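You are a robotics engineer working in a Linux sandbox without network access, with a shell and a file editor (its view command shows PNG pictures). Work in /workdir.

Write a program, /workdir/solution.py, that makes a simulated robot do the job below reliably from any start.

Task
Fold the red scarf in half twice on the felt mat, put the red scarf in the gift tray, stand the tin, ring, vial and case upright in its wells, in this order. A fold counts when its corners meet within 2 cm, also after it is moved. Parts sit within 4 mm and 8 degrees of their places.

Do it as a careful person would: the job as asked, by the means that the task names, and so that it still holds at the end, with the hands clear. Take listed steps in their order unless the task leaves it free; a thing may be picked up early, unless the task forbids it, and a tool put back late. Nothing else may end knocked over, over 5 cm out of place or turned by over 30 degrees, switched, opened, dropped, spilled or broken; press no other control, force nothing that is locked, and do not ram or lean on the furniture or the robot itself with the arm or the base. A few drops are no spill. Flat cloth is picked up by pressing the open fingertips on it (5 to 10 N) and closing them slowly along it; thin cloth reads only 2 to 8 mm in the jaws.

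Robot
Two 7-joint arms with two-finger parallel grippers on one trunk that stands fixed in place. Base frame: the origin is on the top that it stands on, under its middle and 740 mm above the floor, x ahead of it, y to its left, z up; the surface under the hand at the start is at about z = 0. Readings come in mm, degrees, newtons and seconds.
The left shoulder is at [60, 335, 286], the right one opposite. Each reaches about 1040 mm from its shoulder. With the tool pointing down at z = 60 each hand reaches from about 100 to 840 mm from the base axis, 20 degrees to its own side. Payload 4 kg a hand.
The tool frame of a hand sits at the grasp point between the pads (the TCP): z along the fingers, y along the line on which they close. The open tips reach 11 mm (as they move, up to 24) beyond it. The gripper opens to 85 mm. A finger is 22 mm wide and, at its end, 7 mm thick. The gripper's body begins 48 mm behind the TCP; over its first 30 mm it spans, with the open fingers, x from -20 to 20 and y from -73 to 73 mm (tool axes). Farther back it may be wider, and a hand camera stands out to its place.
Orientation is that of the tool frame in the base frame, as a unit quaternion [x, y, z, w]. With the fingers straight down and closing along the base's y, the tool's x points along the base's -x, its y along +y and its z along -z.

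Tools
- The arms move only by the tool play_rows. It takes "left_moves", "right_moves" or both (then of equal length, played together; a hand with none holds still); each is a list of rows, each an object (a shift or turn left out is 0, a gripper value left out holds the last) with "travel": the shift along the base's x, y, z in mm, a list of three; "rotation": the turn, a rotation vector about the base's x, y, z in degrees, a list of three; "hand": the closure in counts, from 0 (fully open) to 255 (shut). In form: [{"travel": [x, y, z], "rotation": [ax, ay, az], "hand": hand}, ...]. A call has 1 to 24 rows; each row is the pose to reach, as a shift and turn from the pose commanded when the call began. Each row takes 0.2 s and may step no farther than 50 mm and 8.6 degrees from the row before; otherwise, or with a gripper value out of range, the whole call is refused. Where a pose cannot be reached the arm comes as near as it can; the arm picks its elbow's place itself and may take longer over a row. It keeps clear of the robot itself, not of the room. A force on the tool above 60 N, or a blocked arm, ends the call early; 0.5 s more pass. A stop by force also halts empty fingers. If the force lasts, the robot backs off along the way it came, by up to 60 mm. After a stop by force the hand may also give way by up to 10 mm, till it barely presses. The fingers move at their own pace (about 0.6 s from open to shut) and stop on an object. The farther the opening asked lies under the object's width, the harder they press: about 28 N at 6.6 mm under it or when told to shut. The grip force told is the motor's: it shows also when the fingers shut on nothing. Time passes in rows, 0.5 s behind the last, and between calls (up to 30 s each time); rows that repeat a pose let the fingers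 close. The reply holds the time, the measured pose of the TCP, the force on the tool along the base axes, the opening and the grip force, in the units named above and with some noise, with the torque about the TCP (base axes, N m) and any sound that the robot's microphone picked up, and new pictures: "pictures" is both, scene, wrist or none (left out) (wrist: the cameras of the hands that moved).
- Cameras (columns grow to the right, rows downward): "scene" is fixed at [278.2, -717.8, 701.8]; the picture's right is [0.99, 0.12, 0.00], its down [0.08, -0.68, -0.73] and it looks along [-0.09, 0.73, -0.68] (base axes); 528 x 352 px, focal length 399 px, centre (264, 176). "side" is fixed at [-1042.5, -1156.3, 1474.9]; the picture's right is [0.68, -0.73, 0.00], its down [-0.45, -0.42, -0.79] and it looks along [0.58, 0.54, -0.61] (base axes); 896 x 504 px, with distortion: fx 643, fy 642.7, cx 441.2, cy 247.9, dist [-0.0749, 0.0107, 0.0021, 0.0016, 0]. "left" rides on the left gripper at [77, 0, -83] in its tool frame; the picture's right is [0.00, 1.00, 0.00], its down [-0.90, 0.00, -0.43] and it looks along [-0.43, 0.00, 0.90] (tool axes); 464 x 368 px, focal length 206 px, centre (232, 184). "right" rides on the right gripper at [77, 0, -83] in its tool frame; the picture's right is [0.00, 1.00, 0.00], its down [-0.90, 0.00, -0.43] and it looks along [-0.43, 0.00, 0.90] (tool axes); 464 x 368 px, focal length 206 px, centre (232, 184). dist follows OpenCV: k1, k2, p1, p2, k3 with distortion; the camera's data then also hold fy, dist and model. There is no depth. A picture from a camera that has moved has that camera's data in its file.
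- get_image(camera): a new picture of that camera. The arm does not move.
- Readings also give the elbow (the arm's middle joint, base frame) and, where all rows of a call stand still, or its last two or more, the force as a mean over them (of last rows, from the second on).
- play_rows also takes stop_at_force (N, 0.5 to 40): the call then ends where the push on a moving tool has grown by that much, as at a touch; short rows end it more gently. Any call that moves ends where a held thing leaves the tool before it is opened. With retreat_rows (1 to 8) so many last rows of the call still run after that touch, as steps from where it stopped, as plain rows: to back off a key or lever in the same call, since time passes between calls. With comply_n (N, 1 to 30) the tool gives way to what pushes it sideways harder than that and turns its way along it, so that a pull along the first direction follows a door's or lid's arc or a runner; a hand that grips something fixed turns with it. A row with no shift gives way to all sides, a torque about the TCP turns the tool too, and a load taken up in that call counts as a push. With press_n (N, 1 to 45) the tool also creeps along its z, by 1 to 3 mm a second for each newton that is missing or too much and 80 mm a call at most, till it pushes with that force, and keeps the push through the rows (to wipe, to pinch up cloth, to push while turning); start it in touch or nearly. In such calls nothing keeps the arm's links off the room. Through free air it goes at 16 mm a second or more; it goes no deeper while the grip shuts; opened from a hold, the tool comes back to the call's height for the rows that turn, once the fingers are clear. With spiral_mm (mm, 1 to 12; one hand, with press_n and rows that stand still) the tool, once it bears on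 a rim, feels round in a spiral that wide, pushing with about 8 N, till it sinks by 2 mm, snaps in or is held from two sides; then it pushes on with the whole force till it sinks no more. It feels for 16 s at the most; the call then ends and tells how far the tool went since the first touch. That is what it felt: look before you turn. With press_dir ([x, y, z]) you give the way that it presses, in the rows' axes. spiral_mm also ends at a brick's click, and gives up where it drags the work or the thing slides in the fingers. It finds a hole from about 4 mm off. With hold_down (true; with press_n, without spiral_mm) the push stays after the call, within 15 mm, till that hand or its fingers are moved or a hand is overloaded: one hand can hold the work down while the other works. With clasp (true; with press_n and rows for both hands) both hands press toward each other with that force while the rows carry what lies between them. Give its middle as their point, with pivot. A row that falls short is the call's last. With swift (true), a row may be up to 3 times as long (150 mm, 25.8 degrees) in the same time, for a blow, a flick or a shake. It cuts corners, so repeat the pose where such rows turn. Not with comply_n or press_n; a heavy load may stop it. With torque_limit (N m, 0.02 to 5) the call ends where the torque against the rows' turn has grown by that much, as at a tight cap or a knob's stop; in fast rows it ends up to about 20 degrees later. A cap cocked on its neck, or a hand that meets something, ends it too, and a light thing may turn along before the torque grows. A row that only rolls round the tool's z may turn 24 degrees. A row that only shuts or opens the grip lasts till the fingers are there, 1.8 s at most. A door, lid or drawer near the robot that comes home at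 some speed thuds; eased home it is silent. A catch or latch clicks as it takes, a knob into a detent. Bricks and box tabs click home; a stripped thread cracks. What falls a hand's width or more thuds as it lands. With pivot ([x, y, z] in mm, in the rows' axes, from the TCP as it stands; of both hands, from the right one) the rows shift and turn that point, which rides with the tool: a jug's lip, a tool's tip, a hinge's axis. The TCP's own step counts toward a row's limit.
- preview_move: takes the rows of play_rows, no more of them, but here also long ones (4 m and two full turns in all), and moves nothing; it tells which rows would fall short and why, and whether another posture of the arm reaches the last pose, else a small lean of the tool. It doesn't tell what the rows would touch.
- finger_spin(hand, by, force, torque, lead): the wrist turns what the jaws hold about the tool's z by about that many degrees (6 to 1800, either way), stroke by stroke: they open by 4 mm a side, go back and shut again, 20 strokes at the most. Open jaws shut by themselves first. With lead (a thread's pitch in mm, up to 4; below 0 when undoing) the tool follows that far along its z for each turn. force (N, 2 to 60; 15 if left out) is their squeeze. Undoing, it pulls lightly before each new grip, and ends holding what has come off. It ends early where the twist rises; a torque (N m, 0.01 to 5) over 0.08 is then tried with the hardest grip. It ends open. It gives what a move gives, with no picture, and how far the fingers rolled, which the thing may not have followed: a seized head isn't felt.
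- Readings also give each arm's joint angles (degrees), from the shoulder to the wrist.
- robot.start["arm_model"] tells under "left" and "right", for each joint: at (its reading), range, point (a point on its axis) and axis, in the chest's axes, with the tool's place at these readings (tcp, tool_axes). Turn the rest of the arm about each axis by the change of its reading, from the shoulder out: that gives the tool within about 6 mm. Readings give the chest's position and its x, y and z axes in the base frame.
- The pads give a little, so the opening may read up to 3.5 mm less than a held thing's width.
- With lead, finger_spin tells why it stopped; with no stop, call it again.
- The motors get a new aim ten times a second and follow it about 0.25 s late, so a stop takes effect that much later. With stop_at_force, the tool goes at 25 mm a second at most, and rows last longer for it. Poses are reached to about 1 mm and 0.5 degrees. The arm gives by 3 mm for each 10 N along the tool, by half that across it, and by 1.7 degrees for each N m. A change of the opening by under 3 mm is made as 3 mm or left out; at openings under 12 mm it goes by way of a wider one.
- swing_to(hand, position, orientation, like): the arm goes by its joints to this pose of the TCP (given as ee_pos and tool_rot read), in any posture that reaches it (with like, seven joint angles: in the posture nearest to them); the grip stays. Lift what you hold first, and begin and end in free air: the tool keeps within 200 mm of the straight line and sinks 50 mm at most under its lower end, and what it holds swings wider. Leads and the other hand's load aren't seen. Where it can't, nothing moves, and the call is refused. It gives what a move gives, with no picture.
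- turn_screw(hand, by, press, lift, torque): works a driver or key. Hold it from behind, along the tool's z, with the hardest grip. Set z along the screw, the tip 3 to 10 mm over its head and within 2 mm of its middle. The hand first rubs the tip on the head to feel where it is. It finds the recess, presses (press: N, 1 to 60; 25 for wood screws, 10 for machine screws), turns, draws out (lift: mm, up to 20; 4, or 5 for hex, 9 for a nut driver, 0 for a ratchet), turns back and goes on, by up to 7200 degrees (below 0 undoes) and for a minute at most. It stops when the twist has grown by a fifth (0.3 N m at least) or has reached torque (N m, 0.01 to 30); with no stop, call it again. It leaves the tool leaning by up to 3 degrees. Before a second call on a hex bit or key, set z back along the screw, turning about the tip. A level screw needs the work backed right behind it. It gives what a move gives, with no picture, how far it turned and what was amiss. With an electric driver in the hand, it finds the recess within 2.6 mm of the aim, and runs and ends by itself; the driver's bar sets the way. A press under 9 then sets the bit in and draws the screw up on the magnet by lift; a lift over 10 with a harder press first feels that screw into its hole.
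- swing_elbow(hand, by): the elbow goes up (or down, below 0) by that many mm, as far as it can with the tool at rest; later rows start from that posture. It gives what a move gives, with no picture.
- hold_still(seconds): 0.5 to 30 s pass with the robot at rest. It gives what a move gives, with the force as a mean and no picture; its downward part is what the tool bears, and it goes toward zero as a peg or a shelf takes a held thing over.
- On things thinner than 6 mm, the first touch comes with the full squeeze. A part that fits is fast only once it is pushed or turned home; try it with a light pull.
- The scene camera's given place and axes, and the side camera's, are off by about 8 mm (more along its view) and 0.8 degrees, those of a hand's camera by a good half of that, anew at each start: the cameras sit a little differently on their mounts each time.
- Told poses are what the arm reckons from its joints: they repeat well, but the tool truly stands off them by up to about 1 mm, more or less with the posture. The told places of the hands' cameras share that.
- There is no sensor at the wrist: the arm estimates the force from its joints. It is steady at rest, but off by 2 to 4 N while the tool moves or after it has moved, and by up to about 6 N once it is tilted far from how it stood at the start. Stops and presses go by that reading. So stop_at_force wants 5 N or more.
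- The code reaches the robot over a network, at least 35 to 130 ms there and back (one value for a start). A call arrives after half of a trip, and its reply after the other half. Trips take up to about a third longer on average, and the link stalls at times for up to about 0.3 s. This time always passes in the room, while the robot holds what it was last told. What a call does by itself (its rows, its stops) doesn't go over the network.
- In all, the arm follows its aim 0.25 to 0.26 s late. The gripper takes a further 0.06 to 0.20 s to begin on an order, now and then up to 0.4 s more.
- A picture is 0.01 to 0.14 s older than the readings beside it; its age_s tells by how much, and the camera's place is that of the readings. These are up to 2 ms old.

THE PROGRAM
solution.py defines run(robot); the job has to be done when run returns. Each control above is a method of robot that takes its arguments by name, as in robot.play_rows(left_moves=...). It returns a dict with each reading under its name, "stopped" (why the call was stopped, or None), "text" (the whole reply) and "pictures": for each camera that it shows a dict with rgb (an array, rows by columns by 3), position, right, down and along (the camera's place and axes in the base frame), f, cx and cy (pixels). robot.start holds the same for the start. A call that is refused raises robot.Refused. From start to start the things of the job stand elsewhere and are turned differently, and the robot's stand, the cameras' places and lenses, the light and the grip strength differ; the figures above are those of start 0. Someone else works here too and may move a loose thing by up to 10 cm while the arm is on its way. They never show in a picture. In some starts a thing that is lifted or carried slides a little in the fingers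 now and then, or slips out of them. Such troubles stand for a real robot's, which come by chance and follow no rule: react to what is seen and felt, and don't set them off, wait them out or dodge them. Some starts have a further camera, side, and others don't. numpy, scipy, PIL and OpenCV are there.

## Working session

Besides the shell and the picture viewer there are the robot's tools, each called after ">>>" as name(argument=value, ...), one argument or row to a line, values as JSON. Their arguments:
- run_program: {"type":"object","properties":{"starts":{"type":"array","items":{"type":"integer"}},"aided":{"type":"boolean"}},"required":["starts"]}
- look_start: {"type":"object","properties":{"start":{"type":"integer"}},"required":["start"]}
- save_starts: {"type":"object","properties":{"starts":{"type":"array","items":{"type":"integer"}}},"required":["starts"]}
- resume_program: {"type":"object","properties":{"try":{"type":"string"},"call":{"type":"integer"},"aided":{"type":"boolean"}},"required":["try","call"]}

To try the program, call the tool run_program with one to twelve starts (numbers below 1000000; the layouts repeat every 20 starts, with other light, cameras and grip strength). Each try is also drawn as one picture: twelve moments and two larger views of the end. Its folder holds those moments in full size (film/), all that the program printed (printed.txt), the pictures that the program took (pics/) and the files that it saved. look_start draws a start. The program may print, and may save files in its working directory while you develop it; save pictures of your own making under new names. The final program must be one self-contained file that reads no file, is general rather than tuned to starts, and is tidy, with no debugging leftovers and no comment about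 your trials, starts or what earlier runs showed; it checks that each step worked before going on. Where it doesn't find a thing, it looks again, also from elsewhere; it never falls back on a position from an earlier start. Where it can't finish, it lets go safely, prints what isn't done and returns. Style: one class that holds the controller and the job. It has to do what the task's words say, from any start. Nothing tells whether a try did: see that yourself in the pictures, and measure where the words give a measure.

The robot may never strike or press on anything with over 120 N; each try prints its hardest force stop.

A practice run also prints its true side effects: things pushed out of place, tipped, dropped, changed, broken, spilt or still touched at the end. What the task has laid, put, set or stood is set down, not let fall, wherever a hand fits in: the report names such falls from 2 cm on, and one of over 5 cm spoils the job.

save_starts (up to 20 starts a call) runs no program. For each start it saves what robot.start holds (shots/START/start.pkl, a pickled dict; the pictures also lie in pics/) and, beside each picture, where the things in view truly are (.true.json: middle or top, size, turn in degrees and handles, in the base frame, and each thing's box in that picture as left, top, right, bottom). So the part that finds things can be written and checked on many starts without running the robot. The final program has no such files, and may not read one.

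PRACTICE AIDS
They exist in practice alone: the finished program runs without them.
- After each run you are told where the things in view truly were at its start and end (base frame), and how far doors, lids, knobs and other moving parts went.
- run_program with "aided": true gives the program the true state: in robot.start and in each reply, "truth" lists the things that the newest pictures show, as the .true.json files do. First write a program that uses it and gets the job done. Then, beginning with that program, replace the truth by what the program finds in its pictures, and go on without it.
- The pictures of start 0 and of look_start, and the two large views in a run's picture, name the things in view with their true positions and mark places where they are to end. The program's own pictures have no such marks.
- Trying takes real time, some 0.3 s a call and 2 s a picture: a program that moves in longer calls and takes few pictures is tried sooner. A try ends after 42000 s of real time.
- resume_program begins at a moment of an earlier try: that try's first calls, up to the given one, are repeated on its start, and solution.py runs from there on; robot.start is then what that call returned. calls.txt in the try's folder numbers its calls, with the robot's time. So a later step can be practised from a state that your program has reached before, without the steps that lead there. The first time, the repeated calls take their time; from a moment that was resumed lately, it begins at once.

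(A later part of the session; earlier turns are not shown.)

```bash
cd /workdir && cat dev/p0_head.py && cat dev/p3_cloth.py
```

```text
"""Fold the red scarf twice, lay it in the gift tray and stand four parts in the tray's wells.

Lengths are in mm, angles in degrees, forces in newtons, all in the base frame unless said otherwise.
A hand's yaw is 0 with its camera toward -x and its jaws closing along y; its tilt leans it toward its camera.
The pose of a thing is (x, y, z of its foot, roll, pitch, yaw).
"""
import cv2
import numpy as np
from scipy.ndimage import map_coordinates, maximum_filter
from scipy.optimize import least_squares
from scipy.spatial.transform import Rotation as Rot

SIDES = {"left": 1, "right": -1}
UP = np.array([0.0, 0.0, 1.0])
DOWN = Rot.from_quat([0, 1, 0, 0])
WRIST = 309.0                   # from the TCP back to the wrist's centre
NEAR, FAR = 258.0, 712.0        # distances of the wrist from the shoulder at which the arm works well

SCARF, MAT = 360.0, 3.5         # side of the scarf, height at which it lies
PINCH, HALF = 164.5, 162.0      # from the scarf's middle to each hand when it pinches, and when it carries
SPAN, BIAS = 32.0, 5.0          # opening of the jaws for that pinch, and their turn, which makes the cloth buckle
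COUNTER = 18.0                  # their turn the other way for the rest of the pinch, which brings the halves in line
GLIDE = (   # the hands' way down in the first fold, so flat that the hems do not curl: run, height, lean
    (0, 203, 28), (100, 179, 28), (160, 146, 20), (215, 96, 11), (258, 50, 3), (280, 36, 0))
FLIP = (    # the second fold's arc about the middle of the first crease: bearing, elevation, radius, roll of the hand
    (89, 15, 163, 1), (85, 27, 163, 4), (76, 38, 165, 12), (62, 44, 167, 24), (42, 45, 172, 39), (20, 44, 180, 49),
    (0, 43, 187, 52), (-17, 42, 191, 42), (-32, 38, 194, 34), (-45, 34, 195, 24), (-55, 28, 194, 17),
    (-64, 22, 188, 12), (-73, 17, 177, 8), (-90, 7, 152, 0))
LEAD = 25.0                     # the hand turns this far ahead of that arc, so that the inner layer comes along
SHORT = 10.0                    # the arc ends this far short, and the layers are then drawn into line by sight
PRINT = (-10.0, 21.0)           # from the lowest corner to the corner of the top layer's print when they are in line
ASKEW = {"left": 0, "right": -6}        # turn of the jaws that gather the folded edge; the lowest layer buckles by it
APART = {"left": 19, "right": 0}        # least lean away from each other of hands that hold one edge
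DEPTHS = (48.0, 56.0, 64.0)     # how much of the folded edge is gathered into the jaws, try by try
LAY = (     # the fingertips' way over the tray's far wall into the bay: run from its middle, height, roll of the hands
    (195, 185, 0), (150, 160, 0), (120, 135, 0), (90, 102, -5), (50, 66, -10), (0, 40, -12), (-49, 13, -10))
INSERT_TOP, WELL_FLOOR = 16.0, 8.0
BAY = 147.0                     # from the row of wells to the middle of the tray's free bay
PARTS = {                       # width, height, place of the well along the row; in the order of the task
    "tin": (50.0, 25.0, 74.0),
    "ring": (32.0, 26.0, 16.5),
    "vial": (23.0, 42.0, -27.5),
    "case": (44.0, 29.0, -77.0),
}
OPEN_BY = 16.0                  # the jaws come down this much wider than the part
HOVERS = (110.0, 55.0)          # heights over the grasp from which a part is looked at
CARRY = 44.0                    # least height of a carried part's foot

# Pictures are read in three tones: log brightness, log red over green and log blue over green.
LIGHT, RED, BLUE = np.eye(3)
FELT = 0.11 * RED - 0.07 * BLUE         # the mat's colour, to which all pictures are balanced
CUES = {    # the tone in which a part stands out, that patch's size and height, and its ranges of red and blue
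    "tin": (RED + BLUE, 20.0, 25.0, (0.04, 0.65), (-0.14, 0.22)),
    "ring": (-LIGHT, 9.0, 26.0, (0.11, 1.2), (-1.3, -0.08)),
    "vial": (-RED - 0.5 * BLUE, 8.0, 24.0, (-1.0, 0.15), (-1.5, -0.2)),
    "case": (BLUE - RED, 24.0, 22.0, (-0.8, -0.04), (0.15, 1.2)),
}
LIKELY = 0.42                   # share of a part's edges that must show from afar, to go and look closer
SURE = {"tin": 0.45, "ring": 0.7, "vial": 0.48, "case": 0.62}       # the share that must show from close by
HIGH = {"tin": 3.2, "ring": 6.5, "vial": 4.0, "case": 3.2}          # a part that seems this high sits on the well's rim


class Job:
    """Controller and job. A step that cannot be done raises RuntimeError, which work() reports."""

    def __init__(self, robot):
        self.robot = robot
        self.now = robot.start
        self.model = {s: {k: np.array(v, float) for k, v in robot.start["arm_model"][s].items()} for s in SIDES}
        self.chest = np.array(robot.start["chest position"], float)
        self.chest_axes = np.array(robot.start["chest axes"], float).T
        self.shoulder = {s: self.chest + self.chest_axes @ (self.model[s]["point"][0] * (1, 1, 0)) for s in SIDES}
        self.mount = {s: np.zeros(6) for s in SIDES}
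        self.cast = {}
        self.strength = {}
        self.scarf = {}
        self.held = None
        self.insert = None
        self.loose = {}
        self.blocked = {name: [] for name in PARTS}
        self.handled = set()
        self.origin = None
        self.done = []

    # ------------------------------------------------------------------ finding the work

    def survey(self):
        """Finds the scarf and the tray, and learns from the scarf's hem how each camera sits on its hand."""
        self.grip(SIDES, 0, 0)
        self.strength = {side: self.now[side + "_grip_force"] for side in SIDES}
        for side in SIDES:
            self.rise(side, 330.0)
        self.grip(SIDES, 85.0)
        for side, sign in SIDES.items():
            if not self.swing(side, *self.leaning(side, [380.0, sign * 270.0, 400.0], 180.0)):
                raise RuntimeError(f"the {side} hand cannot get over the table")
        views = {side: [self.look(side)] for side in SIDES}
        square = self.flat_scarf(views["left"] + views["right"])
        for side, point in (("left", (420, 100)), ("left", (420, 480)), ("right", (420, -100)), ("right", (420, -480))):
            if square is None:
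                views[side] += filter(None, [self.view_from(side, point, 400.0, 180.0)])
                square = self.flat_scarf(views[side][-1:])
        if square is None:
            raise RuntimeError("the flat scarf is not in sight")
        self.scarf = {side: square for side in SIDES}
        self.park("right")
        for side in SIDES:
            self.study_scarf(side, views[side])
            self.park(side)
        self.find_tray(self.mounted(views["right"][0], self.mount["right"]))

    def study_scarf(self, side, views):
        sign = SIDES[side]
        for _ in range(3):
            middle, angle = self.scarf[side][:2], self.scarf[side][2]
            for offset, z, yaw, reach in (((0, 0), 340, 180, 590), ((0, 150), 200, 180 + 90 * sign, 620),
                                          ((110, 160), 140, 180, 660), ((-90, 120), 220, 180 - 90 * sign, 620)):
                point = self.within(side, middle + self.turned([offset[0], sign * offset[1]], angle), 220, reach)
                views = views + list(filter(None, [self.view_from(side, point, z, yaw + angle)]))
            mount, square, error = self.calibrate(views, self.scarf[side])
            if error < 1.5 and len(views) > 2:
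                self.mount[side], self.scarf[side] = mount, square
                return
            views, self.scarf[side] = [], square
        raise RuntimeError("the views of the scarf do not agree")

    def find_tray(self, view=None):
        """Finds the insert from above, then measures its wells from two sides."""
        rough = view and self.find_insert(view)
        for point in ((380, -200), (330, -450), (250, -650), (520, -400)):
            if rough is None:
                view = self.view_from("right", point, 380.0, 180.0)
                rough = view and self.find_insert(view)
        if rough is None:
            raise RuntimeError("the gift tray is not in sight")
        self.insert = rough

    # ------------------------------------------------------------------ handling cloth

    def press(self, rows, force):
        self.rows(rows, press_n=force, press_dir=[0, 0, -1])

    def shut(self, sides):
        """Shuts the jaws on cloth. Jaws that stall on the mat are eased off it until they bite."""
        self.grip(sides, 0)
        for _ in range(4):
            sides = [side for side in sides if self.now[side + "_grip_force"] < 0.7 * self.strength[side]]
            if sides:
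                self.rows({side: [{"travel": [0, 0, 2.0], "hand": 255}] * 4 for side in sides})

    def squeeze(self, sides, start, end, force, rows=1):
        """Changes the opening while the fingertips stay pressed on the mat."""
        self.press({side: [{"hand": self.counts(w), "travel": [0, 0, self.tip(w) - self.tip(start)]}
                           for w in np.linspace(start, end, rows + 1)[1:]] for side in sides}, force)

    def ridge(self, side, outward):
        """How deep the hem is notched between the fingers, as it is where the cloth has risen between them."""
        view = self.look(side)
        along, out = np.meshgrid(np.arange(-36.0, 37.0), np.arange(-5.0, 40.0, 0.5), indexing="ij")
        points = self.pos(side)[:2] + self.turned(np.dstack([out, along]), outward)
        tones = self.sample(view["tones"], self.project(view, np.dstack([points, np.full(out.shape, MAT)])))
        hem, along = np.where((tones[..., 1] > 0.55) & (tones[..., 2] > -0.3), out, -5.0).max(1), along[:, 0]
        beside = np.abs(along) > 20
        return (np.polyval(np.polyfit(along[beside], hem[beside], 1), along) - hem)[np.abs(along) < 8].max()

    def pinch(self, spots, angle):
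        """Presses the open fingertips on at each hand's spot by an edge and closes them on a ridge of cloth."""
        empty = list(spots)
        force = float(np.clip(1.45 * np.mean(list(self.strength.values())), 22, 42))    # more would slow the jaws
        for attempt in range(4):
            landing = MAT + 1.3 + self.tip(SPAN)
            turn = {side: self.tool(angle + 180 + 90 * SIDES[side] + BIAS + 2 * attempt) for side in empty}
            if not self.move({side: [(np.r_[spots[side], landing + above], turn[side]) for above in (20, 0)]
                              for side in empty}, grip=SPAN):
                raise RuntimeError("the fingers cannot get down to the scarf")
            self.press({side: [{}] * 4 for side in empty}, force)
            self.squeeze(empty, SPAN, 15.0, force)
            self.press({side: [{}] * 3 for side in empty}, 8.0)
            risen = [side for side in empty if self.ridge(side, angle + 90 * SIDES[side]) > 1.3 or attempt > 1]
            flat = [side for side in empty if side not in risen]
            if risen:
                back = -(BIAS + 2 * attempt + COUNTER)
                self.rows({side: [{"travel": [0, 0, z], "rotation": [0, 0, back * share]} for z, share in
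                                  zip((5, 5, 5, 5, 5, 5, 5, 1), (0, 0, 0.25, 0.5, 0.75, 1, 1, 1))] for side in risen})
                self.press({side: [{}] * 3 for side in risen}, 8.0)
                self.squeeze(risen, 15.0, 4.5, 8.0)
                self.shut(risen)
            if flat:
                self.squeeze(flat, 15.0, SPAN, 6.0, rows=4)
            empty = flat + [side for side in risen if self.width(side) < 1.0]
            if not empty:
                return
            self.move({side: [self.pos(side) + 20 * UP] for side in empty})
        raise RuntimeError("the fingers get no hold of the scarf")

    def carry_cloth(self, paths, step):
        """Moves hands that hold cloth. A stop for a lost load counts only if the jaws are empty too."""
        rows = self.spaced(paths, step)
        for skipped in range(4):
            arrived = self.follow(rows)
            if min(self.width(side) for side in paths) < 0.25:
                raise RuntimeError("the scarf slipped out of the fingers")
            if arrived:
                return
            side = next(iter(paths))
            passed = int(np.argmin([np.linalg.norm(row[side][0] - self.pos(side)) for row in rows]))
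            passed = min(passed + skipped, len(rows) - 1)
            rows = self.spaced({side: [row[side] for row in rows[passed:]] for side in paths}, 49.0)
        raise RuntimeError("the hands cannot carry the scarf on")

    def cloth_outline(self, view, z=MAT + 1):
        """The scarf's outline on the level z."""
        contours = cv2.findContours(self.cloth(view), cv2.RETR_EXTERNAL, cv2.CHAIN_APPROX_NONE)[0]
        if not contours or len(contours[0]) < 40:
            raise RuntimeError("the scarf is not where it was laid")
        return self.ground(view, contours[0][:, 0].astype(float), z)

    def cloth_print(self, view):
        """Points of the white print on the scarf's top layer."""
        inside = cv2.erode(self.cloth(view), np.ones((7, 7), np.uint8)) > 0
        pixels = np.argwhere(inside & (view["tones"][..., 1] < 0.58))[:, ::-1]
        if len(pixels) < 40:
            raise RuntimeError("the scarf is not where it was laid")
        return self.ground(view, pixels.astype(float), MAT + 1)

    @staticmethod
    def corner(outline, signs):
        """Where the outermost edges meet at the corner that points along these signs of x and y."""
        points = outline * signs
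        tip = points[points.sum(1).argmax()]
        return points[np.linalg.norm(points - tip, axis=1) < 25].max(0) * signs

    def fold_once(self):
        """Lifts the scarf by the middles of two opposite edges and lays it down halved. Both hands keep hold."""
        middle, angle = self.scarf["left"][:2], self.scarf["left"][2]
        spots = {side: self.scarf[side][:2] + self.turned([0, sign * PINCH], self.scarf[side][2])
                 for side, sign in SIDES.items()}
        for side, sign in SIDES.items():
            if not self.travel(side, np.r_[spots[side], 130.0], self.tool(angle + 180 + 90 * sign)):
                raise RuntimeError("the scarf's edge is out of reach")
        self.pinch(spots, angle)

        def both(waypoints):
            """Poses of the hands for places of the crease's middle; they lean back, about the crease."""
            paths = {side: [] for side in SIDES}
            for point, z, lean in waypoints:
                turn = Rot.from_rotvec(np.r_[self.heading(angle - 90), 0] * np.radians(lean))
                for side, sign in SIDES.items():
                    place = np.r_[point + self.turned([0, sign * HALF], angle), z - 20] + 20 * turn.apply(UP)
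                    paths[side].append((place, turn * self.tool(angle + 180 + 90 * sign)))
            return paths

        hang = middle + self.turned([612.0 - middle[0], np.clip(100.0 - middle[1], -25, 120)], angle)
        self.carry_cloth(both([(middle, 100, 0), (middle, 235, 5), (hang, 235, 28)]), 35.0)
        self.rows({side: [{}] * 5 for side in SIDES})
        back = -self.heading(angle)
        self.carry_cloth(both([(hang + back * run, z, lean) for run, z, lean in GLIDE]), 25.0)
        return hang + back * GLIDE[-1][0], angle

    def fold_again(self, crease, angle):
        """The left hand turns its end of the crease over onto the other one."""
        def at(x, y, z):
            return np.r_[crease + self.turned([x, y], angle), z]

        self.grip(["right"], 26.0)
        self.move({"right": [at(-5, -HALF, 110)]})
        half = self.turned(self.cloth_outline(self.view_over(at(150, -100, 240), angle)) - crease, -angle)
        if np.ptp(half[:, 0]) > 0.65 * SCARF:
            raise RuntimeError("the first fold has not come out")
        far, near = self.corner(half, (1, 1)), self.corner(half, (1, -1))
        shift = np.clip(self.flip_shift(far, near), -25, 25) + [SHORT, 0]
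        self.travel("right", *self.leaning("right", at(110, -HALF - 300, 240), 180.0))
        path = []
        for bearing, elevation, radius, roll in FLIP:
            out, up = radius * self.heading(elevation)
            point = at(*(out * self.heading(bearing) + shift * (90 - bearing) / 180), MAT + 0.5 + up)
            for share in np.linspace(1, 0.75, 6):       # as much of the roll as the wrist can bend for
                rot = (Rot.from_rotvec(np.r_[self.heading(bearing + angle), 0] * np.radians(share * roll))
                       * self.tool(180.0 + angle + bearing - LEAD * self.heading(bearing)[0]))
                joints = self.posture("left", point - 16 * rot.apply(UP), rot)
                if joints is not None and abs(joints[5]) < 112:
                    break
            path.append((point - 16 * rot.apply(UP), rot))
        self.carry_cloth({"left": path}, 25.0)
        for enough in (-3, 5, 5):       # a pull on the crease takes up slack and draws the top corner back and outward
            border = self.cloth_print(self.view_over(at(160, -HALF - 60, 170), angle))
            ahead = (self.corner(self.turned(border - crease, -angle), (1, -1)) - near - PRINT) @ [0.6, 0.4]
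            self.report_ahead(ahead)
            if ahead < enough:
                break
            pull = np.clip(ahead, 2.5, 14) * self.heading(angle)
            self.carry_cloth({"left": [self.pos("left") - np.r_[pull, 0]]}, 4.0)
        self.rows({"left": [{"hand": self.counts(12), "travel": [*self.turned([-5, 0], angle), 0]}] * 2})
        self.move({"left": [self.pos("left") + 12 * UP]}, step=6.0)     # opening wide down here would push the cloth
        self.grip(["left"], 22.0)
        self.move({"left": [self.pos("left") + 60 * UP]}, step=20.0)

    def view_over(self, pos, angle):
        view = self.view_from("right", self.within("right", pos[:2], 250, 660), pos[2], 180.0 + angle)
        if view is None:
            raise RuntimeError("the right hand cannot get over the scarf to look at it")
        return view

    def flip_shift(self, far, near):
        """How far the arc's end is shifted so that the far corners come down on the near ones."""
        ahead, aside = near[0] - far[0] + 12, far[1] + near[1]
        return 0.8 * ahead, 0.8 * (aside - ahead)

    def crease_ends(self, crease, angle):
        """The two ends of the edge where the first crease lies doubled: by the open side, and by the second crease."""
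        self.rise("left", 130.0)
        self.travel("left", *self.leaning("left", np.r_[crease + self.turned([30, 150], angle), 200.0], 90.0 + angle))
        self.rise("right", 130.0)
        view = self.view_over(np.r_[crease + self.turned([50, -110], angle), 160.0], angle)
        x, y = self.turned(self.cloth_outline(view), -angle).T
        if max(np.ptp(x), np.ptp(y)) > 0.62 * SCARF:
            raise RuntimeError("the second fold has not come out")
        edge = y[x < x.min() + 55]
        return {side: self.turned([x[np.abs(y - place) < 20].min() + 3, place], angle)
                for side, place in (("right", edge.min() + 15), ("left", edge.max() - 32))}

    def gather(self, ends, angle, depth):
        """At each end, one fingertip pins the layers so far in from the edge and the other pushes the edge up to it."""
        def jaws(side, width, above=0.0):
            place = ends[side] + self.turned([depth, 0], angle) - self.heading(angle + ASKEW[side]) * width / 2
            return np.r_[place, MAT + 2.5 + above + lean[side] / 6] - self.tip(width) * turn(side).apply(UP)

        def turn(side):
            return scrape * self.tool(90.0 + angle + ASKEW[side], -SIDES[side] * lean[side])

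        scrape = Rot.from_rotvec(np.r_[self.heading(angle - 90), 0] * np.radians(2))        # the outer finger is lower
        lean, span = dict(APART), depth + 14
        while lean["left"] < 40 and self.strain("left", jaws("left", span), turn("left")) > 9:
            lean["left"] += 1
        aside = {side: np.r_[self.turned([0, 40 * SIDES[side]], angle), 0] for side in ends}
        if not (all(self.travel(side, jaws(side, span, 100) + aside[side], turn(side), grip=span) for side in ends)
                and self.move({side: [jaws(side, span, z) for z in (50, 20, 1)] for side in ends}, step=20.0)):
            raise RuntimeError("the hands cannot get at the scarf's crease")
        self.press({side: [{}] * 4 for side in ends}, 8.0)
        self.press({side: [{"hand": self.counts(w), "travel": (jaws(side, w) - jaws(side, span)).tolist()}
                           for w in np.linspace(span, 7, 8)[1:]] for side in ends}, 8.0)
        self.shut(list(ends))

    def fingertips(self, side):
        return self.pos(side) + self.tip(0) * self.ori(side).apply(UP)

    def take_edge(self, crease, angle):
        """Both hands raise the folded scarf by its creased edge. Gives the hold's middle, bearing and depth."""
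        for depth in DEPTHS:
            ends = self.crease_ends(crease, angle)
            self.gather(ends, angle, depth)
            left, right = (self.fingertips(side)[:2] for side in SIDES)
            middle, bearing = (left + right) / 2, self.bearing(left - right) % 360
            self.held = np.linalg.norm(left - right) + 2
            raised = middle + 16 * self.heading(angle)
            if (self.move(self.abreast([(raised, 60, bearing, 0)]), step=20.0)
                    and min(map(self.width, SIDES)) > 0.8 and self.left_behind(angle) < 0.04):
                return raised, bearing, depth
            self.move(self.abreast([(middle, 12, bearing, 0)]), step=20.0)
            self.release(angle)
        raise RuntimeError("the fingers do not get all layers of the scarf")

    def left_behind(self, angle):
        """The share of the mat behind the right hand's raised edge that is still covered with cloth."""
        view = self.look("right")
        places = self.fingertips("right")[:2] + self.turned(np.mgrid[-50:-14:2, -14:28:2].reshape(2, -1).T, angle)
        tones = self.sample(view["tones"], self.project(view, np.c_[places, np.full(len(places), MAT)]))
        return np.mean((tones[:, 1] > 0.65) & (tones[:, 2] > -0.25))

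    def abreast(self, stations):
        """Paths of the hands that hold an edge, for stations of its middle, height, bearing and roll.

        The hands lean apart, and farther where their reach asks.
        """
        paths = {side: [] for side in SIDES}
        for middle, z, bearing, roll in stations:
            along, across = np.r_[self.heading(bearing), 0], np.r_[self.heading(bearing - 90), 0]
            for side, most in (("left", 41), ("right", 33)):
                out = SIDES[side] * along
                tip = np.r_[middle, z] + out * self.held / 2
                tilts, rolls = np.radians(np.mgrid[APART[side]:most, -40:41].reshape(2, -1, 1))
                backs = np.sin(tilts) * out + np.cos(tilts) * (np.sin(rolls) * across + np.cos(rolls) * UP)
                wrists = tip + (WRIST + self.tip(0)) * backs
                reach = np.linalg.norm(wrists - self.shoulder[side], axis=1)
                room = np.min([np.linalg.norm((wrists - post)[:, :2], axis=1)
                               for post in (self.chest, *self.shoulder.values())], 0)
                cramp = np.max([NEAR - reach, reach - FAR, 200 - room, 0 * reach], 0)
                best = np.argmin(cramp + ((rolls - np.radians(roll)) ** 2 + tilts ** 2)[:, 0] * 30)
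                rot = (Rot.from_rotvec(along * rolls[best]) * Rot.from_rotvec(-SIDES[side] * across * tilts[best])
                       * self.tool(bearing))
                paths[side].append((tip - self.tip(0) * rot.apply(UP), rot))
        return paths

    def release(self, angle):
        """Lets go of the edge. The fingers that lie on the scarf stay where they are, and the outer ones open."""
        back = np.r_[-self.heading(angle), 0]
        self.rows({side: [{"hand": self.counts(w), "travel": (back * w / 2).tolist()} for w in (12, 22, 32)]
                   for side in SIDES})
        self.move({side: [self.pos(side) + 25 * UP, self.pos(side) + 70 * UP - 5 * back] for side in SIDES}, step=12.0)

    def stow_scarf(self, crease, angle):
        """Carries the scarf over, hanging by its creased edge, and draws it into the bay with the hems trailing."""
        middle, bearing, depth = self.take_edge(crease, angle)
        start = middle + 20 * self.heading(angle)
        self.carry_cloth(self.abreast([(start, 120, bearing, 0), (start, LAY[0][1], bearing, 0)]), 25.0)
        ahead, square = self.heading(self.insert[5]), 90.0 + self.insert[5]
        bay = self.insert[:2] + self.turned([0, BAY - 1], self.insert[5])
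        way = bay + LAY[0][0] * ahead - start
        self.carry_cloth(self.abreast([(start + way * f, LAY[0][1], bearing + (square - bearing) * f, 0)
                                       for f in np.linspace(0, 1, 9)[1:]]), 30.0)
        self.rows({side: [{}] * 4 for side in SIDES})
        self.carry_cloth(self.abreast([(bay + max(run, depth - 97) * ahead, z, square, roll)
                                       for run, z, roll in LAY[1:]]), 18.0)
        self.release(self.insert[5])
        self.rise("left", 150.0)
        self.park("left")
        outline = self.in_tray_frame(self.cloth_outline(self.view_over(np.r_[bay, 220.0], 0.0), 8.0))
        self.report_bay(*outline.T)
        if np.abs(outline - [0, BAY]).max() > 118:
            raise RuntimeError("the scarf does not lie inside the tray's bay")
        self.pat(self.insert[:2] + self.turned(self.corner(outline, (1, -1)) + [-24, 20], self.insert[5]))

    def pat(self, place):
        """Presses the scarf's open corner down, where the hems may have curled up."""
        _, rot = self.leaning("right", np.r_[place, MAT + self.tip(14)], 90.0 + self.insert[5])
        inward = self.turned([-1, 1], self.insert[5])
        path = [(np.r_[place + run * inward, z] - self.tip(14) * rot.apply(UP), rot)
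                for run, z in ((10, 70), (10, 34), (0, 14), (0, 8))]
        if self.travel("right", *path[0], grip=14.0):
            for _ in range(2):
                if self.move({"right": path[1:]}, step=12.0):
                    self.press({"right": [{}] * 12}, 6.0)
                self.move({"right": [self.pos("right") + 20 * UP]}, step=10.0)
        self.rise("right", 130.0)

    def report_bay(self, x, y):
        pass

    def report_ahead(self, x):
        pass
```

```bash
cd /workdir && ls dev
```

```text
MUJOCO_LOG.TXT
__pycache__
asym.py
base.py
baycrop.py
build.py
cloth_wrapper.py
core.py
core_057.py
core_148.py
core_185.py
core_205.py
core_206.py
core_219.py
crop.py
dbg.py
ds.py
endcrop.py
ev.py
ev2.py
ev3.py
ev4.py
ex.py
exp.py
exp10.py
exp11.py
exp12.py
exp13.py
exp14.py
exp15.py
exp16.py
exp17.py
exp18.py
exp19.py
exp2.py
exp20.py
exp21.py
exp22.py
exp3.py
exp30.py
exp31.py
exp32.py
exp4.py
exp5.py
exp6.py
exp7.py
exp8.py
exp9.py
final.py
final_209.py
final_219.py
final_222.py
final_225.py
flips.py
fold.py
full_wrapper.py
lib.py
mounts.pkl
old_p0_peel.txt
old_p3_gather.txt
old_p3_layplus.txt
old_p3_peel.txt
old_wrap_peel.txt
p0_head.py
p1_motion.py
p2_vision.py
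p3_cloth.py
p4_parts.py
pin.py
quad.py
sim.py
sim2.py
t1.py
t2.py
t3.py
t4.py
t5.py
tc.py
tv1.py
vis0.py
viz.py
wrap.py
```

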